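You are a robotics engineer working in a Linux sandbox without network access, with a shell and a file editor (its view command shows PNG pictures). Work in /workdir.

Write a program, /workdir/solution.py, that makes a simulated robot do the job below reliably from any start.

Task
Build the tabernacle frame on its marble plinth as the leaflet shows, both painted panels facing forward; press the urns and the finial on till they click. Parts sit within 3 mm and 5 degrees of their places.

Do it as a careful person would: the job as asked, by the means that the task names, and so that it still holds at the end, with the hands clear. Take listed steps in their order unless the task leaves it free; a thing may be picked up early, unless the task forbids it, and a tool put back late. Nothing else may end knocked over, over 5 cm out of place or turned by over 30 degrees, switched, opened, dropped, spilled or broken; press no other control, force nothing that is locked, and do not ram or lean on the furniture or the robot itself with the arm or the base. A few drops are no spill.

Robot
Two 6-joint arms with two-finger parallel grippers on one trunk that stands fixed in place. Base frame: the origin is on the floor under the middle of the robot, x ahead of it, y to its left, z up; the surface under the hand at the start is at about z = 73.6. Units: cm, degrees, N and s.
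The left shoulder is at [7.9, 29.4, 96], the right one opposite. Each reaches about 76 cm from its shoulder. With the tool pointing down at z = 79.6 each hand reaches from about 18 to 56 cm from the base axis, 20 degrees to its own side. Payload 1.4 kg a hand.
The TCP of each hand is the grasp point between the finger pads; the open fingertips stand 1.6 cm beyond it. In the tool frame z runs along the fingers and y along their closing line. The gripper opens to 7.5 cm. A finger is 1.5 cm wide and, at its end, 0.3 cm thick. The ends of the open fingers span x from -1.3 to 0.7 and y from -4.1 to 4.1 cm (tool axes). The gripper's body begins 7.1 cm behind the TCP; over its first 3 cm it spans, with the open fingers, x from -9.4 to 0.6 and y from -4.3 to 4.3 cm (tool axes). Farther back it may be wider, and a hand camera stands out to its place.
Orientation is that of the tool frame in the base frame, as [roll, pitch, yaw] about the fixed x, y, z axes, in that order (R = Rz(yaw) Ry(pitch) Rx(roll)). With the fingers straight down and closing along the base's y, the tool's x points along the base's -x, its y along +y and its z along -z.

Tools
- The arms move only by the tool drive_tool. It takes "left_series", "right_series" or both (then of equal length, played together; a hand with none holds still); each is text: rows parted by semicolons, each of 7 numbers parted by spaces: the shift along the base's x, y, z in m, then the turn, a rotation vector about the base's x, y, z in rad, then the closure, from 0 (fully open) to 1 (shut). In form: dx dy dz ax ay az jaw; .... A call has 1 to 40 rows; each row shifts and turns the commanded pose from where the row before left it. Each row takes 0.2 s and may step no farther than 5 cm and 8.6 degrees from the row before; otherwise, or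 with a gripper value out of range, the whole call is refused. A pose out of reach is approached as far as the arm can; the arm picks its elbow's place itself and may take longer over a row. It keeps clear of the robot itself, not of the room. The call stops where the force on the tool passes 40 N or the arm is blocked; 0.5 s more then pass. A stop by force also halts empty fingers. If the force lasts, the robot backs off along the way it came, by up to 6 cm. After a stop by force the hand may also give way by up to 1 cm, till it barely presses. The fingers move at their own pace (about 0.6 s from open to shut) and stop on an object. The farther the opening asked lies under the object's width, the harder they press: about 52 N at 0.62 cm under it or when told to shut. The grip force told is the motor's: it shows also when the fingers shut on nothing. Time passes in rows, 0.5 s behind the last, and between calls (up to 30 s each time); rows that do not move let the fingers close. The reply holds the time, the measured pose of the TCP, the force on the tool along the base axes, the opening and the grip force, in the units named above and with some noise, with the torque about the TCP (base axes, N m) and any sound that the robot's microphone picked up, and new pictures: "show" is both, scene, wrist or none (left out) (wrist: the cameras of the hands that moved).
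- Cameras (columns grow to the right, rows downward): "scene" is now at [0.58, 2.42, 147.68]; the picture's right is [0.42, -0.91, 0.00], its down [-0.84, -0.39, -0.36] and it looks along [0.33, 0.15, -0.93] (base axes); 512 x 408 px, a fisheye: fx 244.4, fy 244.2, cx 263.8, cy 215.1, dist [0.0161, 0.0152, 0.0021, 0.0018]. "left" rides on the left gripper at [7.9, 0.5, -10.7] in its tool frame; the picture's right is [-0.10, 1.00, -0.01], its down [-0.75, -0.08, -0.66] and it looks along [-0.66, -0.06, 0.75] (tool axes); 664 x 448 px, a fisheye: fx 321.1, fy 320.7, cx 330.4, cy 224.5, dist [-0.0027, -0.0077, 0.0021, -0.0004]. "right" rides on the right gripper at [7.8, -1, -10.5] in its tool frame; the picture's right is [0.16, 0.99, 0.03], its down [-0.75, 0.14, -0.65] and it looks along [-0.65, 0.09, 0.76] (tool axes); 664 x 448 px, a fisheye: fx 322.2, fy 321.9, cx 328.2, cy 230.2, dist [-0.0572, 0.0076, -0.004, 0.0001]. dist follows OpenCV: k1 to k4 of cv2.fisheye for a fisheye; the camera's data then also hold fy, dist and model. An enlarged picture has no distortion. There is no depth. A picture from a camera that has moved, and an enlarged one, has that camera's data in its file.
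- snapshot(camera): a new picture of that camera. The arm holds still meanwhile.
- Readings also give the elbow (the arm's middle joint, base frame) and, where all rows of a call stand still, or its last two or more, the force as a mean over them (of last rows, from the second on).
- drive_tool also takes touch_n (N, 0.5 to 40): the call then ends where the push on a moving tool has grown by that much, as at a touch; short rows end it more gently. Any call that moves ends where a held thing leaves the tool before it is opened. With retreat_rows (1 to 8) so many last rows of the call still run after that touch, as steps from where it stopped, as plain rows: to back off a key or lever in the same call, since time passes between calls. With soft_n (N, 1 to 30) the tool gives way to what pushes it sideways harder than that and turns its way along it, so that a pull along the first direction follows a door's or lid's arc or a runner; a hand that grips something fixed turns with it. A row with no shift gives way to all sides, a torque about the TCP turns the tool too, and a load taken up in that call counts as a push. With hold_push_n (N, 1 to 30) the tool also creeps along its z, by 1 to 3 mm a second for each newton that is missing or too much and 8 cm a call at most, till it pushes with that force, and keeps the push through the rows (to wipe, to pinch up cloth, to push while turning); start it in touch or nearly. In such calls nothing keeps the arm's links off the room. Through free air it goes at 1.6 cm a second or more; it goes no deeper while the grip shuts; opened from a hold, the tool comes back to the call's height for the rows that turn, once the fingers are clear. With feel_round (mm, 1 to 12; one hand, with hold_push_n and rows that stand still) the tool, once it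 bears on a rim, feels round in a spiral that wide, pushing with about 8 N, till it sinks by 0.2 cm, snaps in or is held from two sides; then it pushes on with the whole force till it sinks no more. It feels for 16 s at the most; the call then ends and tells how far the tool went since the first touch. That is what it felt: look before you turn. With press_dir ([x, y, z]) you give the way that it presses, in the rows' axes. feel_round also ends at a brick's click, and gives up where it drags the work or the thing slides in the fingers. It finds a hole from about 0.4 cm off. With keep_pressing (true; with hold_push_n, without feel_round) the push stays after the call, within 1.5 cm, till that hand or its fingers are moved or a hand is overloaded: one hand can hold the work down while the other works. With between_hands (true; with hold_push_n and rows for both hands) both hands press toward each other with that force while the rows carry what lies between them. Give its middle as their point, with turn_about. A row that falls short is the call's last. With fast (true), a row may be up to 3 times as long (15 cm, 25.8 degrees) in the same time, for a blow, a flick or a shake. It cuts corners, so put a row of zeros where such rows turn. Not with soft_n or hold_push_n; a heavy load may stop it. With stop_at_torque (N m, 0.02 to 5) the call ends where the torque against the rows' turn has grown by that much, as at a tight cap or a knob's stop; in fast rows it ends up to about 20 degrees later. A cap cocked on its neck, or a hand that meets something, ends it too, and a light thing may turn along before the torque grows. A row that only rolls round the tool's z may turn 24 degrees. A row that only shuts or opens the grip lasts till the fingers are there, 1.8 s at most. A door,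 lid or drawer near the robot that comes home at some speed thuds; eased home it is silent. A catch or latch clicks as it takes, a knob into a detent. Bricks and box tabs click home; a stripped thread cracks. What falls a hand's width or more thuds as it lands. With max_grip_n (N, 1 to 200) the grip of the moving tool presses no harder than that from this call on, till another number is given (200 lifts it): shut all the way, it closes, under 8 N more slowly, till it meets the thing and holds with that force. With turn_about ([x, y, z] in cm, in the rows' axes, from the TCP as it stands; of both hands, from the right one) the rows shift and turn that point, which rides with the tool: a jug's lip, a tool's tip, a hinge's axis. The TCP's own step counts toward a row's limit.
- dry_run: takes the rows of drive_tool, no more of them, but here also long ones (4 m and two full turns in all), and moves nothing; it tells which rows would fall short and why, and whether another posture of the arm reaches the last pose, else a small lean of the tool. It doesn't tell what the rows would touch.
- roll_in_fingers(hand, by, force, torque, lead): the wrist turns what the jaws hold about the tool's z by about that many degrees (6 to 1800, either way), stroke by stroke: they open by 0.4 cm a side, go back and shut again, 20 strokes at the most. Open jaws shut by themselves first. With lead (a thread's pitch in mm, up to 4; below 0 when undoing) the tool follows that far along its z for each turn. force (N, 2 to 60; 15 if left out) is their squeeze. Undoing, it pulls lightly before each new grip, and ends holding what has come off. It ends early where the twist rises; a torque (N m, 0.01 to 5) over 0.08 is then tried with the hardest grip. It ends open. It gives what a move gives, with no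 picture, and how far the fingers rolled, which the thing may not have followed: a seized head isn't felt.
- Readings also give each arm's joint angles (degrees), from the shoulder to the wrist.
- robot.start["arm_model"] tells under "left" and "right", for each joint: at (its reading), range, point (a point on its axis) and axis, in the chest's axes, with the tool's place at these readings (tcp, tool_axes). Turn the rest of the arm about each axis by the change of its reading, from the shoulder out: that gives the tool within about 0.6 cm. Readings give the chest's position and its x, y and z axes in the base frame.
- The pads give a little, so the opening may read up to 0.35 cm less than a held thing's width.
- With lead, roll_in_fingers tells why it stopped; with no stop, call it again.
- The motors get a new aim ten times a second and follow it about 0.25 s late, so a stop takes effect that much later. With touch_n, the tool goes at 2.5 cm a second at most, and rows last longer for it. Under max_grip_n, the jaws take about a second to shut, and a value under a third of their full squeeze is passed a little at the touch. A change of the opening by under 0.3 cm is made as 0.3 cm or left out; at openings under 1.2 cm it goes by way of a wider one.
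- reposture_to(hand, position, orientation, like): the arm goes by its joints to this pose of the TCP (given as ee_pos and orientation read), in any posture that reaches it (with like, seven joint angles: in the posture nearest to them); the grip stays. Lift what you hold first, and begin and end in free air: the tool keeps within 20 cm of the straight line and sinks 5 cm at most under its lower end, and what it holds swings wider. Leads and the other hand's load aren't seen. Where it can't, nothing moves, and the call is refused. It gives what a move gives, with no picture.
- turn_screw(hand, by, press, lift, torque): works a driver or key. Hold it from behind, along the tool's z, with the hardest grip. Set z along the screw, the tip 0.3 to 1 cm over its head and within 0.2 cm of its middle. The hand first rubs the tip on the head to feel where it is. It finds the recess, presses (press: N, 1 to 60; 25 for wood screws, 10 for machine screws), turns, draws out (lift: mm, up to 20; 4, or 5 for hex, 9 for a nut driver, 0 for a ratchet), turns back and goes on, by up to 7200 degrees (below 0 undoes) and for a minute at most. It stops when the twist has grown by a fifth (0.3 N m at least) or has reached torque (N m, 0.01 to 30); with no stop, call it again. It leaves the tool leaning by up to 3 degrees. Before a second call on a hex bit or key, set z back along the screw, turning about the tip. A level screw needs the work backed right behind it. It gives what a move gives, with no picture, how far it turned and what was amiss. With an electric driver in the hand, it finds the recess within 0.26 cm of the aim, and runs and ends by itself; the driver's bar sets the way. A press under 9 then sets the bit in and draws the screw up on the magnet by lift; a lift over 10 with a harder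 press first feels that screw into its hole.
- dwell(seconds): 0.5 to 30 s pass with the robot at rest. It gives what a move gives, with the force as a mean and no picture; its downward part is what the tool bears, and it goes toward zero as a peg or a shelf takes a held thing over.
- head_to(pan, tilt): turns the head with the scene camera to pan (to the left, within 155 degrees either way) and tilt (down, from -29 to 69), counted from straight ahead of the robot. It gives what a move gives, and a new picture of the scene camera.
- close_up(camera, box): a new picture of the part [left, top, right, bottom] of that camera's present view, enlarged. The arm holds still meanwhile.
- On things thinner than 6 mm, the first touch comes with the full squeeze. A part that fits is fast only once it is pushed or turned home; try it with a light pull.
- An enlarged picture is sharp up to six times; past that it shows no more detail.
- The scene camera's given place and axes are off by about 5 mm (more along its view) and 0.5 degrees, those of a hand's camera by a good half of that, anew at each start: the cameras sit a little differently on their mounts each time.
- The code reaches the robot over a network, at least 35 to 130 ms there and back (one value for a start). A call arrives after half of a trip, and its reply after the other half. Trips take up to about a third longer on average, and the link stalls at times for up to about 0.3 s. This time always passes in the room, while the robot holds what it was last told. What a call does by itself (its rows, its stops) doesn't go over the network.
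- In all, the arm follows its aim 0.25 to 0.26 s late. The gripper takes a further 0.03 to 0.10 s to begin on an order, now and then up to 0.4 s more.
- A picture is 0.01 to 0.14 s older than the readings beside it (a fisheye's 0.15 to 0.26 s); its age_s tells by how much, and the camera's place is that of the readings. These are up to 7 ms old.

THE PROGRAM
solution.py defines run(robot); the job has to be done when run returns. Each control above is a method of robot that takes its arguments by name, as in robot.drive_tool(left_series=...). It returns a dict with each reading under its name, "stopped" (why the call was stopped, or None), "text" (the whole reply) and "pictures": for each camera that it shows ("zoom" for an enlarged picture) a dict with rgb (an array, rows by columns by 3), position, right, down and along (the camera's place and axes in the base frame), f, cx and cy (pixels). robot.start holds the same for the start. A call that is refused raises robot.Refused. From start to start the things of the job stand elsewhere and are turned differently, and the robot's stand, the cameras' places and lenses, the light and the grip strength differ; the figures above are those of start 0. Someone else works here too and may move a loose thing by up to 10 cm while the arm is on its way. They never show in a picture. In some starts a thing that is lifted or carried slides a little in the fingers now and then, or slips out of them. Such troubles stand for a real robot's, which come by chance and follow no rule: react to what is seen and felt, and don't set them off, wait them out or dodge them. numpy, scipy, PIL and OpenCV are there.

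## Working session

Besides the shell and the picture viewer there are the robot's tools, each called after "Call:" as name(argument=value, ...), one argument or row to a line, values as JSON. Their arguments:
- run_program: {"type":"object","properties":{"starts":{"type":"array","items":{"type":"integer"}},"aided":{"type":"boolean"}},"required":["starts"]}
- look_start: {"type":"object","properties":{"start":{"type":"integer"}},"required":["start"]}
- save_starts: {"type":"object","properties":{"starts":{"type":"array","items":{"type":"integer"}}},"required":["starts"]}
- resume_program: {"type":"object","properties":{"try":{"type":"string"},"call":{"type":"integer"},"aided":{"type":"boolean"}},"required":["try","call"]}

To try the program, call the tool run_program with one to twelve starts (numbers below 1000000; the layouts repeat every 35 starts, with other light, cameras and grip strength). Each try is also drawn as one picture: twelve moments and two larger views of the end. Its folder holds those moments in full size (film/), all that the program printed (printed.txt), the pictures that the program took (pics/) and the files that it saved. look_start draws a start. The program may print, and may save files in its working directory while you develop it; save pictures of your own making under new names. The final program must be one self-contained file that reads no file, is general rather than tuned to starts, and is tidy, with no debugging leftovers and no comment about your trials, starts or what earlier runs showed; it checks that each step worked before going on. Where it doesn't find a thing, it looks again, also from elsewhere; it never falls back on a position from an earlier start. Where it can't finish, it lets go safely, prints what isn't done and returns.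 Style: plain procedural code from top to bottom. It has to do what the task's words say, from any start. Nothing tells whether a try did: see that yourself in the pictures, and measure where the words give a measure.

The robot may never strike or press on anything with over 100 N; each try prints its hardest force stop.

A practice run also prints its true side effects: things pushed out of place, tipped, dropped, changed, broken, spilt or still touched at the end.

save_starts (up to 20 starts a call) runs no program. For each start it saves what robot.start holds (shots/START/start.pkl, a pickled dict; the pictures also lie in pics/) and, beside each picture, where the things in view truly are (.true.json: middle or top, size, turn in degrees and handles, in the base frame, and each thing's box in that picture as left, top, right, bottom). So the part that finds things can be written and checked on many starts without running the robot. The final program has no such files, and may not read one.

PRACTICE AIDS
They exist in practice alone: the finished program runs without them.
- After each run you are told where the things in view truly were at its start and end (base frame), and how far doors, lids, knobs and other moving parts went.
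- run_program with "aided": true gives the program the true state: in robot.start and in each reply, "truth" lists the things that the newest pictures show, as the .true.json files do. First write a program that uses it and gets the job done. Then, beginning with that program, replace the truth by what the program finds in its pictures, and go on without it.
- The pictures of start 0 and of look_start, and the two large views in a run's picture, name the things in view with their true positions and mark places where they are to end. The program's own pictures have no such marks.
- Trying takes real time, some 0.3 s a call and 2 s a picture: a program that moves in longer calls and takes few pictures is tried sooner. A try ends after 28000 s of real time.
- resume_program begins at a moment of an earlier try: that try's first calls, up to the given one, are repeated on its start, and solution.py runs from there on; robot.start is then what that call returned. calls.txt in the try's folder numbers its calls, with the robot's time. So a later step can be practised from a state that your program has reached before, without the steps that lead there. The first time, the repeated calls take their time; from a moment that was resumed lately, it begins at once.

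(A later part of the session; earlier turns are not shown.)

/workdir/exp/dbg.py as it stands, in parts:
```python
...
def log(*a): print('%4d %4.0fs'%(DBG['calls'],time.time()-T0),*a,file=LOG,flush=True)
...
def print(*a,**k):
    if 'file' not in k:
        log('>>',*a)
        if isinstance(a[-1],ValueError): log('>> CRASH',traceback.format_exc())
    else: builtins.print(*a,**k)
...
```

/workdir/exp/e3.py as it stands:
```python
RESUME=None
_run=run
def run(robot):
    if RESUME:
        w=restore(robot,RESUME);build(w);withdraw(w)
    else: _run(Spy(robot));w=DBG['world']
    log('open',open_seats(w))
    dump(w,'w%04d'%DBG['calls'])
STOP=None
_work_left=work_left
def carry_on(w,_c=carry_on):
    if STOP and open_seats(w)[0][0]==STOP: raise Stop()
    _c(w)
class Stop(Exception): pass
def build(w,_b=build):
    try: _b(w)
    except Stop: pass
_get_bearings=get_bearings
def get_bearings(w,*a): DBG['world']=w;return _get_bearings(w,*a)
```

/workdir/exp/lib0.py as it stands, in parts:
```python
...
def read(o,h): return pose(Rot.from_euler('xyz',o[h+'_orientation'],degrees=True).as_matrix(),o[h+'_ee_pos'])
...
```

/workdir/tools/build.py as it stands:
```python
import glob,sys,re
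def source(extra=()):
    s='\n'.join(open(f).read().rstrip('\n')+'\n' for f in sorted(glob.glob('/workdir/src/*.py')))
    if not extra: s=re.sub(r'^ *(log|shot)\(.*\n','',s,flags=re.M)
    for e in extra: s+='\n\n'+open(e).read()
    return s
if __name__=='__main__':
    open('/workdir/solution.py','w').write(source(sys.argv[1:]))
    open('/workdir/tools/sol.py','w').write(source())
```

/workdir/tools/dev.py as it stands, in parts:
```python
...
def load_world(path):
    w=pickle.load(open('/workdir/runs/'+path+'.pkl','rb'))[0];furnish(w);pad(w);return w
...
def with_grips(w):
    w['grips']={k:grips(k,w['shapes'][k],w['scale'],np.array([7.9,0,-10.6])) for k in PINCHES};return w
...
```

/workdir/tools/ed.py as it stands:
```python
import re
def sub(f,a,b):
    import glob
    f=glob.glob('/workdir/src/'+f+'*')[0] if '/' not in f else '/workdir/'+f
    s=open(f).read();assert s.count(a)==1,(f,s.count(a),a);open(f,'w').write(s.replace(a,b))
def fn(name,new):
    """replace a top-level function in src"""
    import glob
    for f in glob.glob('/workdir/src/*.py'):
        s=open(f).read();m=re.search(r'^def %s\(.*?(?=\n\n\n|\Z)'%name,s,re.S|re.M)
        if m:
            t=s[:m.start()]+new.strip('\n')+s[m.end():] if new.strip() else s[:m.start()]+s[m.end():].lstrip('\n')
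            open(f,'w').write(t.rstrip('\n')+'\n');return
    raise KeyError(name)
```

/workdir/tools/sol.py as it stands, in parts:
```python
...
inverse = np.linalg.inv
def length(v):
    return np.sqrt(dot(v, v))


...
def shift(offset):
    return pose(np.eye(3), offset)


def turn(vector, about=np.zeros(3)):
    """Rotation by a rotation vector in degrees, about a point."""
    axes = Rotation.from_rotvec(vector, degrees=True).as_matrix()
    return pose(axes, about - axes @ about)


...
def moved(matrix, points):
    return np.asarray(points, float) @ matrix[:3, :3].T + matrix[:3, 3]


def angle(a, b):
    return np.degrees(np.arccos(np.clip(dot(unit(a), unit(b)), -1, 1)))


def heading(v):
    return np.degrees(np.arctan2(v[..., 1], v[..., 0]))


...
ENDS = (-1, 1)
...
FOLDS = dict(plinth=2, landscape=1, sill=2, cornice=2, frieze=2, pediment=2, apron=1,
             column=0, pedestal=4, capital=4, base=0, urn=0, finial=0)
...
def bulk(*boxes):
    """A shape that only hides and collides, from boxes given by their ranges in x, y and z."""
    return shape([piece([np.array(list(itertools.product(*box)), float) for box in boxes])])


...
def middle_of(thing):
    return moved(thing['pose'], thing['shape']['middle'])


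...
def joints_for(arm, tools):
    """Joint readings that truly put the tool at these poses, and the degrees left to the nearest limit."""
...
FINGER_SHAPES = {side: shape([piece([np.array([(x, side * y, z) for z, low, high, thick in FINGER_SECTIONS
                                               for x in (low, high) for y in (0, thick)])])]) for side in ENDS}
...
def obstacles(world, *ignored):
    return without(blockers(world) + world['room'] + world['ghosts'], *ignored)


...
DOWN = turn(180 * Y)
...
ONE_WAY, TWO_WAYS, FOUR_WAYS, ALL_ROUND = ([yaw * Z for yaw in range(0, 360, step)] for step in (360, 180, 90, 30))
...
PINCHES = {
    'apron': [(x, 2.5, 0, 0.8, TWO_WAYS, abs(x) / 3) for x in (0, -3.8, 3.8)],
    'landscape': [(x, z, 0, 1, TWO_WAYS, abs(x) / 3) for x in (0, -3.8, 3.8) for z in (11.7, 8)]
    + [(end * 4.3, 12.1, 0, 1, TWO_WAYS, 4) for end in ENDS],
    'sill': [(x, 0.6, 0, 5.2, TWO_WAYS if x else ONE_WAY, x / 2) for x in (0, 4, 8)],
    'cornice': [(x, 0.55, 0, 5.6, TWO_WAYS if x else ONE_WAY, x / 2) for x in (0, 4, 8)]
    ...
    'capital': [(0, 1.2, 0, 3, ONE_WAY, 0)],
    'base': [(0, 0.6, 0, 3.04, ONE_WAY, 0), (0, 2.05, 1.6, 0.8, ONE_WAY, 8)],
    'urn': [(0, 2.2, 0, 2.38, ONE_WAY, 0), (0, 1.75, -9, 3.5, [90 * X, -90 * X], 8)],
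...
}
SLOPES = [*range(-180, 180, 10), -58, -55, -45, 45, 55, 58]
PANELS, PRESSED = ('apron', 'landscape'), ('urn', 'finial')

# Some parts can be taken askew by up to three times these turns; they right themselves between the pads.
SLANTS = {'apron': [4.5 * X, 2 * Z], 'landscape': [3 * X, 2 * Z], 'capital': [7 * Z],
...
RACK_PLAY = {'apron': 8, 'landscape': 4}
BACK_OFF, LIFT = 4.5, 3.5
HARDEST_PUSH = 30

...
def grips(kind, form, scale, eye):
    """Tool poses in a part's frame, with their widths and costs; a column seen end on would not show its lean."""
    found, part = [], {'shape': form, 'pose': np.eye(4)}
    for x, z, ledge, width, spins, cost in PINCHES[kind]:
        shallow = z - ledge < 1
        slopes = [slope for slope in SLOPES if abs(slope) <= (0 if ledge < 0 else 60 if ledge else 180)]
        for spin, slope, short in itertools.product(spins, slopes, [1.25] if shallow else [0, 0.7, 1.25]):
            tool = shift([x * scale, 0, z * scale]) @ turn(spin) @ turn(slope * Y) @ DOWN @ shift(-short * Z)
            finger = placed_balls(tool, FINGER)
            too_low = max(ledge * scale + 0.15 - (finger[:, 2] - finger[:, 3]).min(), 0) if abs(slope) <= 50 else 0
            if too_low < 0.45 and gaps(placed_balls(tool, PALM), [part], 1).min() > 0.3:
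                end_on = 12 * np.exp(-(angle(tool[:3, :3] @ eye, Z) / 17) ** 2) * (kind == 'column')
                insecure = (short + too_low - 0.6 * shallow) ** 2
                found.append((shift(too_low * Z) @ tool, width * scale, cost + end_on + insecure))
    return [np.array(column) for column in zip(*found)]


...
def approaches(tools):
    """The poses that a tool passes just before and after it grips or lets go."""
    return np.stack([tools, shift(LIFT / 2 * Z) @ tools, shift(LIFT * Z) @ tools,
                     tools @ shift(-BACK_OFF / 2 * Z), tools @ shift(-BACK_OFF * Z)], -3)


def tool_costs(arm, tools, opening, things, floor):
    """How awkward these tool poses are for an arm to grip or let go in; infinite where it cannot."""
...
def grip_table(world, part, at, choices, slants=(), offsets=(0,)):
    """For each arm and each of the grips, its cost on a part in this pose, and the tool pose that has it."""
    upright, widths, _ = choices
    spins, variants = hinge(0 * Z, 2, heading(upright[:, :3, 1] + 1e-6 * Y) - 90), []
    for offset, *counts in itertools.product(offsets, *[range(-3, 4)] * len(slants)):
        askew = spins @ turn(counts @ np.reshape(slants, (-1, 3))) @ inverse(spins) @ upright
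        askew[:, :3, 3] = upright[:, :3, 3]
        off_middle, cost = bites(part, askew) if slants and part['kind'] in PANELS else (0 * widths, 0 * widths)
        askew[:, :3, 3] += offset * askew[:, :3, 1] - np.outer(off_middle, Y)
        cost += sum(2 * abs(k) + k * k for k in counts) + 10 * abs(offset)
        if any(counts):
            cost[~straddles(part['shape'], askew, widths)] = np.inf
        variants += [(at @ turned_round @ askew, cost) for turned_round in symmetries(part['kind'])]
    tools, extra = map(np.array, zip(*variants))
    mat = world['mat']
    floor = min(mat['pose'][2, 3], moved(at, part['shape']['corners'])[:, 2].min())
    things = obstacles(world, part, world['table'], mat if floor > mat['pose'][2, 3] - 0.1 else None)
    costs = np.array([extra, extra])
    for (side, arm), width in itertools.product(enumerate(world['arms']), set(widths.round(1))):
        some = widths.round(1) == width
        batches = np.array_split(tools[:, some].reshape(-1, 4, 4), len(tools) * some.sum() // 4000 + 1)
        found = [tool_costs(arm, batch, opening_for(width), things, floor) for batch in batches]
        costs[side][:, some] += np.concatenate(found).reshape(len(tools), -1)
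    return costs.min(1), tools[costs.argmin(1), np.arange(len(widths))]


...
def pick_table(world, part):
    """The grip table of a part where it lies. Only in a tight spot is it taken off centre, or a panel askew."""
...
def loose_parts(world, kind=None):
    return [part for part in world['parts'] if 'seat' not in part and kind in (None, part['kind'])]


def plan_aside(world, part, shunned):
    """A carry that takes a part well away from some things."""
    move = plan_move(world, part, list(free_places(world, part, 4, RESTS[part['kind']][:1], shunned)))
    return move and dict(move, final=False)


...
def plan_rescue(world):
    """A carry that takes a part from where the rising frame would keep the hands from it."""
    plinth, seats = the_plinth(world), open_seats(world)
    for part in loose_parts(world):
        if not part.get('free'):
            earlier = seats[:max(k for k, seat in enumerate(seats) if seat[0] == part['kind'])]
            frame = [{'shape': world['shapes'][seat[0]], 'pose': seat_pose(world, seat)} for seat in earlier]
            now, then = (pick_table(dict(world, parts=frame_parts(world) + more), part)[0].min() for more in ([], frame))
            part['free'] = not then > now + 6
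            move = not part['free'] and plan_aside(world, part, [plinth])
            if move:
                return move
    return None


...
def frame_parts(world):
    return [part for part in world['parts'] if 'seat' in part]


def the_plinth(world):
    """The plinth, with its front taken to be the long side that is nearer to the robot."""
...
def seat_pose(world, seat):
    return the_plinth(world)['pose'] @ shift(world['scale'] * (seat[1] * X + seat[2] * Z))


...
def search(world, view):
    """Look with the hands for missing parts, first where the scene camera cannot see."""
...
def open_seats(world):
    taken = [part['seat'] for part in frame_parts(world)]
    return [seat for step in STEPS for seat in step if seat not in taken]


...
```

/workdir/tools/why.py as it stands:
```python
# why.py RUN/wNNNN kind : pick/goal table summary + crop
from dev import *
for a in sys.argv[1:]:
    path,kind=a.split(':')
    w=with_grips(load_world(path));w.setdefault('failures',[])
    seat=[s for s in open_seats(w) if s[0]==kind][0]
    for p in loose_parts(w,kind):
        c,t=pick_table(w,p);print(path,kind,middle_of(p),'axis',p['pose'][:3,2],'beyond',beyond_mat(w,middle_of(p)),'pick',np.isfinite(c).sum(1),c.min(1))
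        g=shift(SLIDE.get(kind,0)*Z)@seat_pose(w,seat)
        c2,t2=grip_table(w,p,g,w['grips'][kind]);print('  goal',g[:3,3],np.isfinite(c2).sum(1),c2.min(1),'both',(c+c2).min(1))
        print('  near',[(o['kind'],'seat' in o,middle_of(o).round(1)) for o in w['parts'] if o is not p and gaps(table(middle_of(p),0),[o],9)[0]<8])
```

View /workdir/v/a.png

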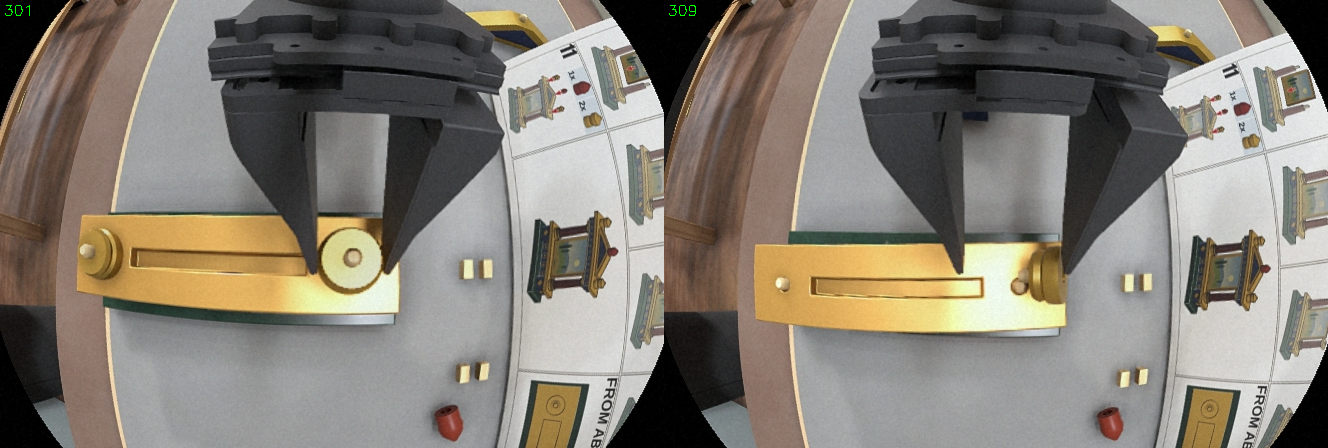

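```bash
cd /workdir/tools && cat > relstat.py <<'EOF'
# relstat.py kind RUNS.. : at each seated release: closing line angle to the frame, fingertip height above the part's foot, tool displacement while opening
from dev import *
import re
kind=sys.argv[1]
for run in sys.argv[2:]:
  for d in sorted(glob.glob('/workdir/runs/%s_start*'%run)):
    try: L=open(d+'/log.txt').read().split('\n')
    except: continue
    cur=None
    for i,l in enumerate(L):
        if ' == ' in l: cur=l.split(' == ')[1].split()[0]
        if ' seen ' in l and cur==kind:
            j=max(k for k in range(i) if ' low ' in L[k] or ' wig ' in L[k])
            ds=[x for x in L[j:i] if re.search(r' d [lr] ',x)][:4]
            if len(ds)<4: continue
            lk=max(int(x[:4]) for x in L[:j] if ' look ' in x)
            w=pickle.load(open(d+'/k%04d.pkl'%lk,'rb'))[0]
            a=[a for a in w['arms'] if a['held']][0];p=a['held'];t=inverse(p['in_hand'])
            f=np.vstack([moved(t,(FINGER_SHAPES[s]['corners']+s*a['width']/2*Y)) for s in ENDS])
            pl=[q for q in w['parts'] if q['kind']=='plinth'][0]
            y=(inverse(pl['pose'])@p['pose']@t)[:3,1]
            ms=[np.array(re.search(r'miss \[(.*?)\]',x)[1].split(),float) for x in ds]
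            print(d[-12:],l[:4],'ang %2.0f'%np.degrees(np.arccos(abs(y[0]))),'tilt %2.0f'%angle(t[:3,2],-Z),'w%.1f'%a['width'],'tip %.2f'%f[:,2].min(),'open %.2f %.2f'%(length(ms[1]),length(ms[2])),'back %.2f'%ms[3][2],'thud' if any('thud' in x for x in L[j:i]) else '')
            cur=None
EOF
python relstat.py base 034 035 041 043 046 | sort -k4 -n | cut -c1-100
```

```text
/035_start52  309 ang  0 tilt 20 w3.0 tip 0.15 open 0.01 0.01 back -0.66 
/035_start60  223 ang  0 tilt 30 w2.9 tip 0.07 open 0.04 0.07 back -0.55 
/041_start76  246 ang  0 tilt 20 w2.9 tip 0.06 open 0.06 0.20 back -0.50 
/041_start90  318 ang  0 tilt 30 w2.8 tip 0.12 open 0.16 0.13 back -0.57 
/046_start85  245 ang  0 tilt  0 w2.9 tip 0.01 open 0.15 0.10 back -0.43 
046_start120  245 ang  0 tilt  0 w2.8 tip 0.06 open 0.08 0.06 back -0.44 
/046_start90  310 ang  1 tilt 29 w2.8 tip -0.09 open 0.09 0.69 back -1.56 thud
/034_start68  275 ang 15 tilt 10 w2.9 tip -0.13 open 0.02 0.09 back -0.94 
/035_start61  219 ang 15 tilt 30 w2.8 tip 0.01 open 0.08 0.05 back -0.32 
/035_start84  238 ang 15 tilt 10 w2.9 tip 0.05 open 0.19 0.01 back -0.58 
/041_start76  215 ang 15 tilt 30 w2.9 tip 0.08 open 0.04 0.00 back -0.80 
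/041_start96  250 ang 15 tilt 30 w2.9 tip -0.06 open 0.12 0.02 back -0.39 
/043_start45  363 ang 15 tilt 20 w2.9 tip -0.01 open 0.09 0.02 back -0.65 
/043_start61  206 ang 15 tilt 30 w2.9 tip 0.11 open 0.12 0.08 back -0.26 
/046_start85  272 ang 15 tilt 40 w2.8 tip 0.03 open 0.05 0.01 back -0.73 
043_start120  362 ang 15 tilt 41 w2.9 tip -0.03 open 0.11 0.25 back -0.91 thud
046_start120  271 ang 15 tilt 40 w2.8 tip 0.06 open 0.05 0.05 back -0.64 
/034_start57  223 ang 30 tilt 11 w3.0 tip -0.01 open 0.12 0.04 back -0.74 
/034_start65  220 ang 30 tilt 20 w2.9 tip 0.02 open 0.06 0.05 back -0.64 
/034_start68  300 ang 30 tilt 30 w2.9 tip -0.13 open 0.01 0.01 back -0.78 
/034_start70  231 ang 30 tilt  9 w3.0 tip -0.01 open 0.10 0.11 back -1.07 
/034_start71  263 ang 30 tilt 46 w0.6 tip 1.64 open 0.02 0.01 back -0.18 
/035_start52  278 ang 30 tilt  0 w2.9 tip -0.07 open 0.05 0.11 back -0.75 
/035_start62  270 ang 30 tilt 21 w2.9 tip 0.13 open 0.16 0.05 back -0.78 
/041_start90  287 ang 30 tilt 29 w2.9 tip 0.01 open 0.12 0.14 back -1.09 
/041_start97  242 ang 30 tilt 21 w2.9 tip 0.05 open 0.09 0.08 back -0.91 
/043_start62  264 ang 30 tilt 22 w2.9 tip 0.06 open 0.08 0.02 back -0.84 
/046_start55  256 ang 30 tilt 21 w2.9 tip -0.01 open 0.03 0.02 back -0.61 
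/046_start58  404 ang 30 tilt 30 w2.9 tip -0.02 open 0.06 0.12 back -0.64 
/046_start90  279 ang 30 tilt 29 w2.9 tip 0.04 open 0.02 0.01 back -0.91 
043_start125  258 ang 30 tilt 30 w2.9 tip -0.05 open 0.06 0.01 back -1.10 
043_start125  287 ang 30 tilt 20 w2.8 tip -0.03 open 0.01 0.03 back -0.87 
/034_start59  244 ang 45 tilt 30 w2.9 tip 0.05 open 0.03 0.14 back -0.75 
/034_start64  288 ang 45 tilt  0 w2.8 tip -0.04 open 0.08 0.02 back -0.40 
/034_start69  204 ang 45 tilt 30 w2.9 tip -0.03 open 0.01 0.10 back -0.64 
/034_start69  232 ang 45 tilt 10 w2.9 tip -0.05 open 0.07 0.06 back -0.78 
/035_start79  263 ang 45 tilt 46 w2.7 tip 0.07 open 0.08 0.03 back -0.31 
/041_start96  293 ang 45 tilt 45 w0.6 tip 1.81 open 0.03 0.01 back -0.63 
/046_start55  330 ang 45 tilt 55 w0.6 tip 1.65 open 0.16 0.02 back -0.72 
/046_start62  288 ang 45 tilt 30 w2.9 tip 0.21 open 0.13 0.03 back -0.52 
041_start101  400 ang 45 tilt 31 w3.0 tip 0.04 open 0.14 0.03 back -0.31 
/034_start57  198 ang 60 tilt 10 w2.9 tip 0.14 open 0.23 0.06 back -0.42 
/034_start64  223 ang 60 tilt 10 w2.9 tip 0.00 open 0.19 0.02 back -0.58 
/034_start70  201 ang 60 tilt 10 w2.9 tip 0.03 open 0.05 0.21 back -0.47 
/035_start60  251 ang 60 tilt 20 w2.9 tip 0.06 open 0.04 0.09 back -0.70 
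/035_start62  212 ang 60 tilt 21 w2.8 tip 0.13 open 0.17 0.02 back -0.65 
/035_start67  269 ang 60 tilt 10 w2.9 tip -0.02 open 0.16 0.06 back -0.73 
/035_start79  231 ang 60 tilt 30 w2.7 tip -0.04 open 0.05 0.11 back -0.60 
/035_start84  264 ang 60 tilt 30 w3.0 tip 0.19 open 0.12 0.07 back -0.32 
/041_start73  267 ang 60 tilt 20 w2.9 tip 0.01 open 0.05 0.13 back -0.83 
/041_start73  294 ang 60 tilt 20 w2.9 tip 0.06 open 0.10 0.06 back -0.76 
/041_start97  214 ang 60 tilt 20 w2.8 tip 0.23 open 0.13 0.08 back -0.72 
/043_start62  237 ang 60 tilt 20 w2.8 tip 0.08 open 0.10 0.21 back -0.40 
/046_start58  378 ang 60 tilt 10 w2.9 tip 0.02 open 0.02 0.00 back -0.77 
/046_start62  263 ang 60 tilt 23 w2.9 tip 0.11 open 0.13 0.04 back -0.47 
041_start101  351 ang 60 tilt 10 w3.0 tip -0.04 open 0.10 0.09 back -0.89 
/034_start59  216 ang 75 tilt  9 w2.8 tip 0.04 open 0.01 0.12 back -0.63 
/034_start65  254 ang 75 tilt 31 w0.6 tip 1.54 open 0.03 0.07 back -0.67 
/034_start71  229 ang 75 tilt 10 w2.9 tip 0.07 open 0.04 0.10 back -0.49 
/035_start61  372 ang 75 tilt 10 w2.8 tip -0.00 open 0.11 0.25 back -0.91 
/035_start67  239 ang 75 tilt 10 w2.9 tip -0.01 open 0.20 0.02 back -0.77 
/043_start61  276 ang 75 tilt 10 w2.9 tip -0.16 open 0.02 0.03 back -0.71 
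043_start120  332 ang 75 tilt  0 w2.8 tip 0.02 open 0.04 0.16 back -0.43 
/043_start45  214 ang 90 tilt  0 w3.0 tip -0.08 open 0.09 0.11 back -0.66 
```

```bash
cd /workdir/tools && cat > e.py <<'EOF'
from ed import *
sub('80',"'base': [(0, 0.6, 0, 3.04, ONE_WAY, 0)","'base': [(0, 0.7, 0.12, 3.04, ONE_WAY, 0)")
sub('80',"60 if ledge else 180","60 if ledge > 0.5 else 180")
sub('80',"""    costs = np.array([extra, extra])
""","""    things += [dict(sill, shape=SLOT) for sill in frame_parts(world) if sill['kind'] == 'sill']
    costs = np.array([extra, extra])
""")
sub('80',"""BACK_OFF, LIFT = 4.5, 3.5
""","""
# A fingertip would catch in the sill's slot.
SLOT = bulk(((-5.1, 5.1), (-0.45, 0.45), (0, 1.7)))
BACK_OFF, LIFT = 4.5, 3.5
""")
EOF
python e.py && cd .. && python tools/build.py exp/dbg.py exp/e3.py; cd tools; python why.py 046_start85/w0533:finial 046_start120/w0561:finial 046_start58/w0774:urn;  grep -n "finial" ../runs/04[0-3]_start{50,85,120}/log.txt | head
```

```text
046_start85/w0533 finial [ 72.44 -19.68  75.24] axis [ 0.64 -0.77  0.07] beyond [-20.74 -13.07] pick [0 0] [inf inf]
  goal [42.84 15.52 98.44] [48 26] [1.34 2.05] both [inf inf]
  near []
046_start120/w0561 finial [ 73.33 -20.27  75.68] axis [ 0.64 -0.76  0.07] beyond [-20.71 -13.07] pick [0 0] [inf inf]
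  goal [43.93 14.89 98.86] [48 26] [1.35 2.08] both [inf inf]
  near []
046_start58/w0774 urn [66.78 -3.28 75.43] axis [0.76 0.64 0.07] beyond [-39.84 -23.34] pick [0 0] [inf inf]
  goal [54.99 -1.19 95.07] [35 30] [2.55 2.25] both [inf inf]
  near []
../runs/040_start50/log.txt:140: 129  296s >> Not done: the pedestal is not in place; the pedestal is not in place; the sill is not in place; the base is not in place; the base is not in place; the column is not in place; the column is not in place; the landscape is not in place; the capital is not in place; the capital is not in place; the frieze is not in place; the cornice is not in place; the pediment is not in place; the finial is not in place; the urn is not in place; the urn is not in place
../runs/040_start50/log.txt:141: 129  296s open [('pedestal', -7.5, 2, 1.2), ('pedestal', 7.5, 2, 1.2), ('sill', 0, 5, 2), ('base', -7.5, 6.2, 0.8), ('base', 7.5, 6.2, 0.8), ('column', -7.5, 7.8, 0.9), ('column', 7.5, 7.8, 0.9), ('landscape', 0, 5.4, 0.8), ('capital', -7.5, 17, 2.5), ('capital', 7.5, 17, 2.5), ('frieze', 0, 18.6, 0.9), ('cornice', 0, 20.8, 1.9), ('pediment', 0, 21.8, 0.8), ('finial', 0, 25.4, 0.9), ('urn', -8.3, 21.8, 0.9), ('urn', 8.3, 21.8, 0.9)]
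../runs/041_start85/log.txt:285: 275  483s >> Not done: the apron is not in place; the pedestal is not in place; the pedestal is not in place; the sill is not in place; the base is not in place; the base is not in place; the column is not in place; the column is not in place; the landscape is not in place; the capital is not in place; the capital is not in place; the frieze is not in place; the cornice is not in place; the pediment is not in place; the finial is not in place; the urn is not in place; the urn is not in place
../runs/041_start85/log.txt:286: 275  483s open [('apron', 0, 1.4, 0.6), ('pedestal', -7.5, 2, 1.2), ('pedestal', 7.5, 2, 1.2), ('sill', 0, 5, 2), ('base', -7.5, 6.2, 0.8), ('base', 7.5, 6.2, 0.8), ('column', -7.5, 7.8, 0.9), ('column', 7.5, 7.8, 0.9), ('landscape', 0, 5.4, 0.8), ('capital', -7.5, 17, 2.5), ('capital', 7.5, 17, 2.5), ('frieze', 0, 18.6, 0.9), ('cornice', 0, 20.8, 1.9), ('pediment', 0, 21.8, 0.8), ('finial', 0, 25.4, 0.9), ('urn', -8.3, 21.8, 0.9), ('urn', 8.3, 21.8, 0.9)]
../runs/042_start85/log.txt:137: 115  259s >> Not done: the pedestal is not in place; the pedestal is not in place; the sill is not in place; the base is not in place; the base is not in place; the column is not in place; the column is not in place; the landscape is not in place; the capital is not in place; the capital is not in place; the frieze is not in place; the cornice is not in place; the pediment is not in place; the finial is not in place; the urn is not in place; the urn is not in place
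../runs/042_start85/log.txt:138: 115  259s open [('pedestal', -7.5, 2, 1.2), ('pedestal', 7.5, 2, 1.2), ('sill', 0, 5, 2), ('base', -7.5, 6.2, 0.8), ('base', 7.5, 6.2, 0.8), ('column', -7.5, 7.8, 0.9), ('column', 7.5, 7.8, 0.9), ('landscape', 0, 5.4, 0.8), ('capital', -7.5, 17, 2.5), ('capital', 7.5, 17, 2.5), ('frieze', 0, 18.6, 0.9), ('cornice', 0, 20.8, 1.9), ('pediment', 0, 21.8, 0.8), ('finial', 0, 25.4, 0.9), ('urn', -8.3, 21.8, 0.9), ('urn', 8.3, 21.8, 0.9)]
../runs/043_start85/log.txt:159: 196  396s >> Not done: the apron is not in place; the pedestal is not in place; the pedestal is not in place; the sill is not in place; the base is not in place; the base is not in place; the column is not in place; the column is not in place; the landscape is not in place; the capital is not in place; the capital is not in place; the frieze is not in place; the cornice is not in place; the pediment is not in place; the finial is not in place; the urn is not in place; the urn is not in place
../runs/043_start85/log.txt:160: 196  396s open [('apron', 0, 1.4, 0.6), ('pedestal', -7.5, 2, 1.2), ('pedestal', 7.5, 2, 1.2), ('sill', 0, 5, 2), ('base', -7.5, 6.2, 0.8), ('base', 7.5, 6.2, 0.8), ('column', -7.5, 7.8, 0.9), ('column', 7.5, 7.8, 0.9), ('landscape', 0, 5.4, 0.8), ('capital', -7.5, 17, 2.5), ('capital', 7.5, 17, 2.5), ('frieze', 0, 18.6, 0.9), ('cornice', 0, 20.8, 1.9), ('pediment', 0, 21.8, 0.8), ('finial', 0, 25.4, 0.9), ('urn', -8.3, 21.8, 0.9), ('urn', 8.3, 21.8, 0.9)]
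../runs/042_start120/log.txt:189: 172  333s >> Not done: the pedestal is not in place; the pedestal is not in place; the sill is not in place; the base is not in place; the base is not in place; the column is not in place; the column is not in place; the landscape is not in place; the capital is not in place; the capital is not in place; the frieze is not in place; the cornice is not in place; the pediment is not in place; the finial is not in place; the urn is not in place; the urn is not in place
../runs/042_start120/log.txt:190: 172  333s open [('pedestal', -7.5, 2, 1.2), ('pedestal', 7.5, 2, 1.2), ('sill', 0, 5, 2), ('base', -7.5, 6.2, 0.8), ('base', 7.5, 6.2, 0.8), ('column', -7.5, 7.8, 0.9), ('column', 7.5, 7.8, 0.9), ('landscape', 0, 5.4, 0.8), ('capital', -7.5, 17, 2.5), ('capital', 7.5, 17, 2.5), ('frieze', 0, 18.6, 0.9), ('cornice', 0, 20.8, 1.9), ('pediment', 0, 21.8, 0.8), ('finial', 0, 25.4, 0.9), ('urn', -8.3, 21.8, 0.9), ('urn', 8.3, 21.8, 0.9)]
```

```bash
cd /workdir/tools && cat > t.py <<'EOF'
from dev import *
ns=[int(l[:4]) for l in open('/workdir/runs/046_start58/log.txt') if ' dump ' in l][:14]
for n in ns:
    w=with_grips(load_world('046_start58/w%04d'%n));w['failures']=[];pl=the_plinth(w)
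    part=max(loose_parts(w,'urn'),key=lambda p:p['pose'][0,3])
    now=pick_table(dict(w,parts=frame_parts(w)),part)[0].min(1);al=pick_table(w,part)[0].min(1)
    print(n,open_seats(w)[0][:2],part.get('free'),now,al,bool(plan_aside(w,part,[pl])))
print([(p['kind'],middle_of(p).round()) for p in loose_parts(w)])
EOF
python t.py
```

```text
52 ('apron', 0) None [ inf 7.32] [ inf 7.32] True
95 ('apron', 0) True [ inf 7.32] [ inf 7.32] True
124 ('pedestal', -7.5) True [ inf 7.32] [ inf 7.32] True
185 ('pedestal', 7.5) True [ inf 7.28] [ inf 7.28] True
211 ('pedestal', 7.5) True [ inf 7.32] [ inf 7.32] True
226 ('pedestal', 7.5) True [ inf 7.51] [ inf 7.51] True
240 ('pedestal', 7.5) True [ inf 7.83] [ inf 7.83] True
276 ('pedestal', 7.5) True [ inf 8.87] [ inf 8.87] True
309 ('sill', 0) True [ inf 8.85] [ inf 8.85] True
341 ('base', -7.5) True [  inf 11.48] [  inf 11.48] True
380 ('base', 7.5) True [  inf 11.43] [  inf 11.43] True
404 ('column', -7.5) True [  inf 10.79] [  inf 10.79] True
443 ('column', 7.5) True [  inf 10.47] [  inf 10.47] True
472 ('landscape', 0) True [  inf 10.88] [  inf 10.88] True
[('frieze', array([48., 32., 76.])), ('cornice', array([40., 33., 75.])), ('capital', array([ 70., -36.,  75.])), ('capital', array([40.,  1., 75.])), ('pediment', array([44., 12., 76.])), ('urn', array([ 48., -12.,  75.])), ('finial', array([ 55., -19.,  75.])), ('landscape', array([ 52., -34.,  81.])), ('urn', array([67., -3., 75.]))]
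```

```bash
cd /workdir/tools && cat > t.py <<'EOF'
from dev import *
for path,kind in (('046_start85/w0533','finial'),('046_start120/w0561','finial'),('046_start58/w0774','urn')):
    w=with_grips(load_world(path));w['failures']=[];pl=the_plinth(w)
    p=loose_parts(w,kind)[0];a=w['arms'][1];c=moved(p['pose'],PINCHES[kind][0][1]*w['scale']*Z)
    ax=heading(p['pose'][:3,2]);rad=heading(c-a['foot'])
    print(path,'axis',ax,'radial',rad,length((c-a['foot'])[:2]))
    things=obstacles(w,p,w['table'],w['mat']);floor=w['mat']['pose'][2,3]
    for yaw in range(-60,61,10):
        row=[]
        for roll in (-30,-20,-10,0,10,20,30):
            tools=np.array([shift(c+dz*Z)@turn((rad+yaw)*Z)@turn(roll*X)@turn(-sl*Y)@DOWN@shift(-sh*Z) for sl in range(30,80,3) for sh in (0,.7,1.25) for dz in (0,)])
            row.append(tool_costs(a,tools,3.3,things,floor).min())
        if np.isfinite(row).any(): print('  yaw',yaw,'off axis %.0f'%((rad+yaw-ax+90)%180-90),np.round(row))
EOF
python t.py
```

```text
046_start85/w0533 axis -50.20283453773341 radial 8.877839399584392 67.20142294060342
  yaw -20 off axis 39 [inf inf inf  5. inf inf inf]
  yaw -10 off axis 49 [inf inf inf  3. inf inf inf]
  yaw 0 off axis 59 [inf inf inf  3. inf inf inf]
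  yaw 10 off axis 69 [inf inf inf  2. inf inf inf]
  yaw 20 off axis 79 [inf inf inf  3. inf inf inf]
046_start120/w0561 axis -49.88325628904661 radial 8.278218205965095 67.99945910890781
  yaw -10 off axis 48 [inf inf inf  4. inf inf inf]
  yaw 0 off axis 58 [inf inf inf  5. inf inf inf]
  yaw 10 off axis 68 [inf inf inf  3. inf inf inf]
046_start58/w0774 axis 40.27476378540722 radial 23.8393433563538 66.80548466494707
  yaw -10 off axis -26 [inf inf inf inf  8. inf inf]
  yaw 10 off axis -6 [inf inf inf  3. inf inf inf]
  yaw 20 off axis 4 [inf inf inf  7. inf inf inf]
  yaw 30 off axis 14 [inf inf  4. inf inf inf inf]
```

```bash
cd /workdir/tools && cat > e.py <<'EOF'
from ed import *
sub('80',"SLOPES = [*range(-180, 180, 10), -58, -55, -45, 45, 55, 58]\n","")
sub('80',"""        slopes = [slope for slope in SLOPES if abs(slope) <= (0 if ledge < 0 else 60 if ledge > 0.5 else 180)]
""","""        slopes = np.union1d(range(-180, 180, 10 if FOLDS[kind] else 5), [-58, -55, -45, 45, 55, 58])
        slopes = [-35, 0, 35] if ledge < 0 else slopes[np.abs(slopes) <= (60 if ledge > 0.5 else 180)]
""")
sub('80',"""    for offset, *counts in itertools.product(offsets, *[range(-3, 4)] * len(slants)):
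""","""    for offset, *counts in itertools.product(offsets, *(range(-6 // len(slants), 6 // len(slants) + 1) for _ in slants)):
""")
sub('80',"by up to three times these turns","in steps of these turns")
sub('80',"""            part['free'] = not then > now + 6
            move = not part['free'] and plan_aside(world, part, [plinth])
""","""            part['free'] = then < min(now + 1, 6)
            move = then > now + 6 and plan_aside(world, part, [plinth])
""")
EOF
python e.py && cd .. && python tools/build.py exp/dbg.py exp/e3.py; cd tools; python why.py 046_start85/w0533:finial 046_start120/w0561:finial 046_start58/w0774:urn | grep pick; cat > firsts.py <<'EOF'
import glob,re,collections
def firsts(lo=33):
    D=collections.defaultdict(list)
    for d in sorted(glob.glob('/workdir/runs/0*_start*')):
        s=d.split('/')[-1]
        if int(s[:3])<lo: continue
        try: n=[l[:4] for l in open(d+'/log.txt') if 'dump apron' in l]
        except: continue
        if n and glob.glob(d+'/w%04d.pkl'%int(n[0])): D[int(s.split('start')[1])%35].append('%s/w%04d'%(s,int(n[0])))
    return D
if __name__=='__main__':
    D=firsts(25);print({k:[v[:3] for v in D[k]] for k in range(35)})
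EOF
python firsts.py; grep -n "def load_world" -A14 dev.py
```

```text
046_start85/w0533 finial [ 72.44 -19.68  75.24] axis [ 0.64 -0.77  0.07] beyond [-20.74 -13.07] pick [0 3] [  inf 40.83]
046_start120/w0561 finial [ 73.33 -20.27  75.68] axis [ 0.64 -0.76  0.07] beyond [-20.71 -13.07] pick [0 1] [  inf 61.67]
046_start58/w0774 urn [66.78 -3.28 75.43] axis [0.76 0.64 0.07] beyond [-39.84 -23.34] pick [0 0] [inf inf]
{0: ['025', '034'], 1: ['034'], 2: ['028', '029'], 3: ['025', '035', '040', '041', '042', '044'], 4: ['028', '029'], 5: ['025'], 6: ['028', '029', '040', '041', '042'], 7: ['028', '029', '031'], 8: ['031'], 9: ['031', '032', '035'], 10: ['031', '043'], 11: ['031'], 12: ['031', '032'], 13: ['031', '040'], 14: ['031', '032', '035'], 15: ['032', '040', '041', '042', '042', '043', '043', '044', '044', '046', '046'], 16: ['032'], 17: ['032', '035'], 18: ['032'], 19: ['032'], 20: ['033', '040', '040', '041', '042', '042', '043', '044', '044', '046', '046'], 21: ['033'], 22: ['034'], 23: ['040', '041', '042', '042', '043', '043', '044', '044', '046', '046'], 24: ['034'], 25: ['033', '035'], 26: ['033', '035', '041', '043'], 27: ['033', '035', '041', '043', '046'], 28: ['033'], 29: ['034'], 30: ['034'], 31: ['033', '040', '041'], 32: ['033', '035'], 33: ['034'], 34: ['034']}
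31:def load_world(path):
32-    w=pickle.load(open('/workdir/runs/'+path+'.pkl','rb'))[0];furnish(w);pad(w);return w
33-def pad(w):
34-    for a in w['arms']:
35-        if len(a['errors'])<23:
36-            a['errors']=np.append(a['errors'],0)
37-            if a['sightings']: calibrate(a)
38-def load_pic(path):
39-    p=json.load(open('/workdir/runs/'+path+'.json'));p['rgb']=cv2.imread('/workdir/runs/'+path+'.png')[...,::-1];return p
40-def pic_at(run,call):
41-    calls=[l.split() for l in open(f'/workdir/runs/{run}/calls.txt')]
42-    ids=[int(c[0]) for c in calls if c[3] in('snapshot','close_up','head_to')]
43-    files=sorted((f for f in glob.glob(f'/workdir/runs/{run}/pics/*.png') if '/000_' not in f),key=lambda f:int(f.split('/')[-1].split('_')[0]))
44-    return load_pic(files[ids.index(call)-len(ids)][len('/workdir/runs/'):-4])
45-def with_grips(w):
```

```bash
cd /workdir/tools && cat > t.py <<'EOF'
from dev import *
w=with_grips(load_world('046_start58/w0774'));w['failures']=[];pl=the_plinth(w);kind='urn'
p=loose_parts(w,kind)[0];a=w['arms'][1];c=moved(p['pose'],PINCHES[kind][0][1]*w['scale']*Z)
rad=heading(c-a['foot']);things=obstacles(w,p,w['table'],w['mat']);floor=w['mat']['pose'][2,3]
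for yaw in (10,16):
  for sh in (0,.7,1.25):
    tools=np.array([shift(c)@turn((rad+yaw)*Z)@turn(-sl*Y)@DOWN@shift(-sh*Z) for sl in range(39,70,3)])
    print(yaw,sh,tool_costs(a,tools,3.7,things,floor).round(),joints_for(a,approaches(tools))[1].min(1).round())
for n in (52,185,309,404,472):
    w=with_grips(load_world('046_start58/w%04d'%n));w['failures']=[];pl=the_plinth(w);seats=open_seats(w)
    part=max(loose_parts(w,'urn'),key=lambda p:p['pose'][0,3])
    frame = [{'shape': w['shapes'][seat[0]], 'pose': seat_pose(w, seat)} for seat in seats[:-1]]
    print(n,[pick_table(dict(w, parts=frame_parts(w) + more), part)[0].min() for more in ([], frame)])
EOF
python t.py
```

```text
10 0 [inf inf inf inf inf inf inf inf inf inf inf] [-8. -8. -8.  1. 17. 25. 31. 36. 40. 43. 39.]
10 0.7 [inf inf inf inf inf inf inf inf inf inf inf] [-8. -8. -8. 10. 21. 29. 35. 40. 44. 45. 38.]
10 1.25 [inf inf inf  3. inf inf inf inf inf inf inf] [-8. -8. -8. 15. 25. 32. 38. 42. 46. 44. 38.]
16 0 [inf inf inf inf inf inf inf inf inf inf inf] [-90.  -8.  -8.  -8.  13.  22.  29.  34.  38.  41.  41.]
16 0.7 [inf inf inf inf inf inf inf inf inf inf inf] [-8. -8. -8.  4. 18. 27. 33. 37. 41. 45. 40.]
16 1.25 [inf inf inf  3. inf inf inf inf inf inf inf] [-8. -8. -8. 10. 22. 29. 35. 40. 44. 46. 40.]
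52 [np.float64(7.316512267069641), np.float64(12.297202203605647)]
185 [np.float64(7.282467644998352), np.float64(10.498703535439326)]
309 [np.float64(7.376778127969683), np.float64(inf)]
404 [np.float64(10.78782231215556), np.float64(inf)]
472 [np.float64(10.88127329826765), np.float64(inf)]
```

```bash
cd /workdir/tools && cat > e.py <<'EOF'
from ed import *
sub('80',"part['free'] = then < min(now + 1, 6)","part['free'] = not then > now + 1")
EOF
python e.py; cd ..; python tools/build.py exp/dbg.py exp/e3.py; ls runs/046_start55 | grep -v "^[kwo][0-9]"; ls runs/046_start55/film; ls runs/046_start55/pics | tail -3; cat tools/rel.py | head -30
```

```text
calls.txt
film
film.png
log.txt
pics
printed.txt
solution.py
survey.pkl
00_0s.png
01_50s.png
02_101s.png
03_190s.png
04_270s.png
05_378s.png
06_525s.png
07_732s.png
08_963s.png
09_1197s.png
10_1403s.png
11_1570s.png
838_zoom.png
839_zoom.json
839_zoom.png
# rel.py RUN_startS kind a b : true place of the nearest part of that kind in the plinth's frame, at each look, next to the log's hov lines
from dev import *
import re
run,name,a,b=sys.argv[1:5]
P=None
for f in sorted(glob.glob('/workdir/runs/%s/k*.pkl'%run)):
    c=int(f[-8:-4])
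    if c>int(b): break
    w,t,_=pickle.load(open(f,'rb'))
    P=([x for x in t or [] if 'plinth' in x['name']]+[P])[0]
    if c>=int(a):
        R=turn(-P['yaw']*Z)[:3,:3]
        held=[ar for ar in w['arms'] if ar['held']]
        xs=[x for x in t or [] if name in x['name']]
        if held and xs:
            x=min(xs,key=lambda x:length(np.array(x['centre'])-held[0]['held']['pose'][:3,3]))
            L=[re.sub(" +"," ",l[11:].strip())[:56] for l in open('/workdir/runs/%s/log.txt'%run) if (c<=int(l[:4])<=c+1 and "hov" in l) or (c<=int(l[:4])<=c+2 and re.search("low|wig",l))]
            print(c,np.array(x['centre'])-P['centre'],(x['yaw']-P['yaw']+45)%90-45,x['tilt'],*L[:2])
```

```bash
cd /workdir/tools && cat > offs.py <<'EOF'
# offs.py RUNS : true offsets (along, across) of seated parts from their places, after each upper step (aided runs)
from dev import *
for run in sys.argv[1:]:
  for d in sorted(glob.glob('/workdir/runs/%s_start*'%run)):
    P=None;rows={};arms={}
    for f in sorted(glob.glob(d+'/k*.pkl')):
        w,t,_=pickle.load(open(f,'rb'))
        if not t: break
        P=([x for x in t if 'plinth' in x['name']]+[P])[0]
        if not P: continue
        fr=[p for p in w['parts'] if 'seat' in p];pl=[p for p in fr if p['kind']=='plinth']
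        if not pl: continue
        R=pl[0]['pose'][:3,:3].T;n=len(fr)+sum(bool(p.get('clicked')) for p in fr)
        for a in w['arms']:
            if a['held']: arms[n+1]=a['name'][0]+'%+.0f'%heading(R@(a['held']['pose'][:3,3]-a['foot']))
        for k in ('sill','frieze','cornice','pediment'):
            x=[x for x in t if k in x['name']]
            if x and any(p['kind']==k for p in fr): rows.setdefault(n,{}).setdefault(k,(R@(np.array(x[0]['centre'])-P['centre']))[:2])
    if rows and max(rows)>=15:
        print(d[-12:],P['centre'])
        for n in sorted(rows):
            if n in(5,13,14,15) or n==max(rows): print('  ',n,arms.get(n),' '.join('%s %+.2f %+.2f'%(k[:2],*v) for k,v in rows[n].items()))
EOF
python offs.py 031 032 033 034 035 | head -90
```

```text
/031_start10 [47.0, 19.6, 77.1]
   5 l+89 si -0.02 +0.10
   13 l+89 si -0.02 +0.10 fr -0.02 +0.09
   14 l+89 si -0.02 +0.10 fr -0.02 +0.09 co -0.02 +0.09
   15 l+89 si -0.02 +0.10 fr -0.02 +0.09 co -0.02 +0.09 pe -0.02 +0.09
   20 r+151 si -0.02 +0.09 fr -0.14 +0.16 co -0.12 +0.06 pe -0.24 +0.13
/031_start11 [38.5, 30.2, 75.8]
   5 l+167 si +0.02 +0.10
   13 l+167 si -0.10 +0.02 fr +0.00 +0.00
   14 l+167 si -0.10 +0.02 fr +0.03 +0.10 co +0.03 +0.10
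   15 l+167 si -0.10 +0.02 fr -0.09 +0.03 co +0.03 +0.10 pe +0.03 +0.10
   20 r-126 si -0.10 +0.02 fr -0.19 +0.05 co -0.09 +0.03 pe -0.19 +0.05
/031_start13 [43.1, 8.9, 77.1]
   5 l+148 si -0.00 -0.10
   13 l+148 si -0.10 -0.10 fr +0.00 +0.00
   14 l+148 si -0.10 -0.10 fr -0.10 +0.00 co +0.00 +0.00
   15 l+148 si -0.10 -0.10 fr -0.10 +0.00 co +0.00 +0.00 pe +0.00 +0.00
   20 r-128 si -0.10 -0.10 fr -0.20 +0.01 co -0.10 +0.00 pe -0.10 +0.00
/031_start42 [49.5, -0.4, 75.5]
   5 l+72 si +0.10 +0.03
   13 r+142 si +0.00 -0.00 fr -0.12 +0.06
   14 r+142 si +0.00 -0.00 fr -0.03 +0.09 co -0.03 +0.09
   15 r+142 si +0.00 -0.00 fr -0.03 +0.09 co -0.03 +0.09 pe -0.03 +0.09
   20 r+136 si -0.03 +0.09 fr -0.12 +0.06 co -0.12 +0.06 pe -0.03 +0.09
s/031_start8 [48.3, 5.5, 76.7]
   5 l+49 si -0.02 -0.10
   13 l+50 si -0.10 +0.02 fr -0.14 -0.18
   14 l+49 si -0.10 +0.02 fr -0.02 -0.10 co -0.02 -0.10
   15 l+50 si -0.10 +0.02 fr -0.02 -0.10 co -0.02 -0.10 pe -0.02 -0.10
   20 r+112 si -0.00 -0.00 fr +0.11 +0.07 co +0.22 +0.15 pe +0.22 +0.15
/032_start15 [43.2, 15.2, 76.3]
   5 l+9 si -0.00 -0.00
   13 l+9 si -0.00 -0.00 fr +0.05 -0.09
   14 l+9 si -0.00 -0.00 fr +0.05 -0.09 co +0.05 -0.09
   15 l+10 si +0.08 +0.05 fr +0.13 -0.03 co +0.13 -0.03 pe +0.18 -0.12
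   20 r+74 si +0.08 +0.05 fr +0.12 -0.04 co +0.12 -0.04 pe +0.20 +0.02
/032_start16 [38.6, 3.8, 76.8]
   5 l+59 si +0.01 -0.10
   13 l+59 si -0.00 -0.00 fr -0.00 -0.02
   14 l+59 si -0.00 -0.00 fr -0.00 -0.02 co -0.00 -0.02
   15 l+59 si -0.00 -0.00 fr -0.00 -0.02 co -0.00 -0.02 pe -0.00 -0.02
   20 r+137 si -0.00 -0.00 fr -0.02 +0.08 co -0.02 +0.08 pe +0.08 +0.09
/032_start18 [39.7, 6.5, 76.8]
   5 l+49 si +0.00 +0.00
   13 l+49 si +0.00 -0.00 fr +0.10 -0.01
   14 l+49 si +0.00 -0.00 fr +0.10 -0.01 co +0.20 -0.02
   15 l+49 si +0.00 -0.00 fr +0.10 -0.01 co +0.20 -0.02 pe +0.09 -0.11
   20 r+123 si -0.00 -0.00 fr -0.00 -0.00 co -0.00 -0.00 pe -0.00 -0.00
/032_start19 [28.7, 4.4, 75.8]
   5 l+39 si +0.00 -0.00
   13 l+39 si +0.00 -0.00 fr +0.00 -0.02
   14 l+39 si +0.00 -0.00 fr +0.00 -0.01 co -0.09 +0.09
   15 l+39 si +0.00 -0.00 fr +0.01 +0.08 co -0.09 +0.09 pe -0.09 +0.09
   20 r+136 si +0.00 -0.00 fr -0.09 +0.09 co -0.09 +0.09 pe -0.09 +0.09
/032_start47 [43.3, -8.3, 76.1]
   5 r+134 si +0.10 +0.02
   13 r+134 si +0.07 +0.12 fr +0.07 +0.12
   14 l+57 si +0.07 +0.12 fr +0.07 +0.12 co +0.17 +0.14
   15 r+135 si +0.07 +0.12 fr +0.07 +0.12 co +0.07 +0.12 pe +0.08 +0.11
   20 r+126 si +0.07 +0.12 fr -0.02 +0.09 co +0.07 +0.11 pe +0.08 +0.11
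/033_start20 [45.4, 15.0, 75.6]
   5 l-17 si +0.10 -0.10
   13 l-16 si +0.10 -0.09 fr +0.00 -0.10
   14 l-16 si +0.10 -0.10 fr +0.00 -0.10 co -0.00 -0.00
   15 l-16 si +0.10 -0.10 fr +0.10 -0.10 co +0.20 -0.09 pe +0.20 -0.09
   20 l-14 si +0.10 -0.10 fr +0.20 -0.10 co +0.20 -0.10 pe +0.30 -0.09
/033_start21 [39.3, 4.0, 76.4]
   5 l+70 si +0.00 -0.00
   13 l+69 si -0.09 -0.03 fr +0.03 -0.10
   14 l+70 si -0.09 -0.03 fr +0.03 -0.10 co +0.03 -0.10
   15 l+70 si -0.09 -0.03 fr +0.03 -0.10 co +0.03 -0.10 pe +0.03 -0.10
   20 r+149 si -0.09 -0.03 fr -0.03 +0.09 co -0.03 +0.09 pe +0.07 +0.12
/033_start26 [46.1, 19.2, 76.8]
   5 l+69 si -0.00 +0.00
   13 l+69 si +0.01 +0.10 fr +0.00 -0.00
   14 l+69 si +0.01 +0.10 fr +0.00 -0.00 co +0.00 -0.00
   15 l+69 si +0.01 +0.10 fr +0.00 -0.00 co +0.10 -0.01 pe +0.10 -0.01
   17 None si +0.01 +0.10 fr +0.01 +0.10 co +0.11 +0.09 pe +0.11 +0.09
/033_start27 [46.9, 13.5, 76.5]
   5 l+49 si +0.09 -0.03
   13 l+49 si +0.09 -0.03 fr +0.09 -0.04
   14 l+49 si +0.09 -0.03 fr +0.09 -0.04 co +0.09 -0.04
   15 l+49 si +0.09 -0.03 fr +0.12 +0.06 co +0.12 +0.06 pe +0.22 +0.02
   20 l+42 si +0.09 -0.03 fr +0.22 +0.02 co +0.09 -0.04 pe +0.18 -0.07
/033_start28 [43.8, 17.0, 76.1]
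   5 l+89 si +0.00 +0.00
   13 l+89 si -0.13 +0.06 fr -0.00 -0.01
   14 l+88 si -0.13 +0.06 fr -0.03 +0.09 co -0.03 +0.09
   15 l+88 si -0.13 +0.06 fr -0.03 +0.09 co -0.03 +0.09 pe -0.06 +0.18
   20 r+155 si -0.13 +0.06 fr -0.03 +0.08 co -0.13 +0.05 pe -0.13 +0.05Exception ignored on flushing sys.stdout:
BrokenPipeError: [Errno 32] Broken pipe
```

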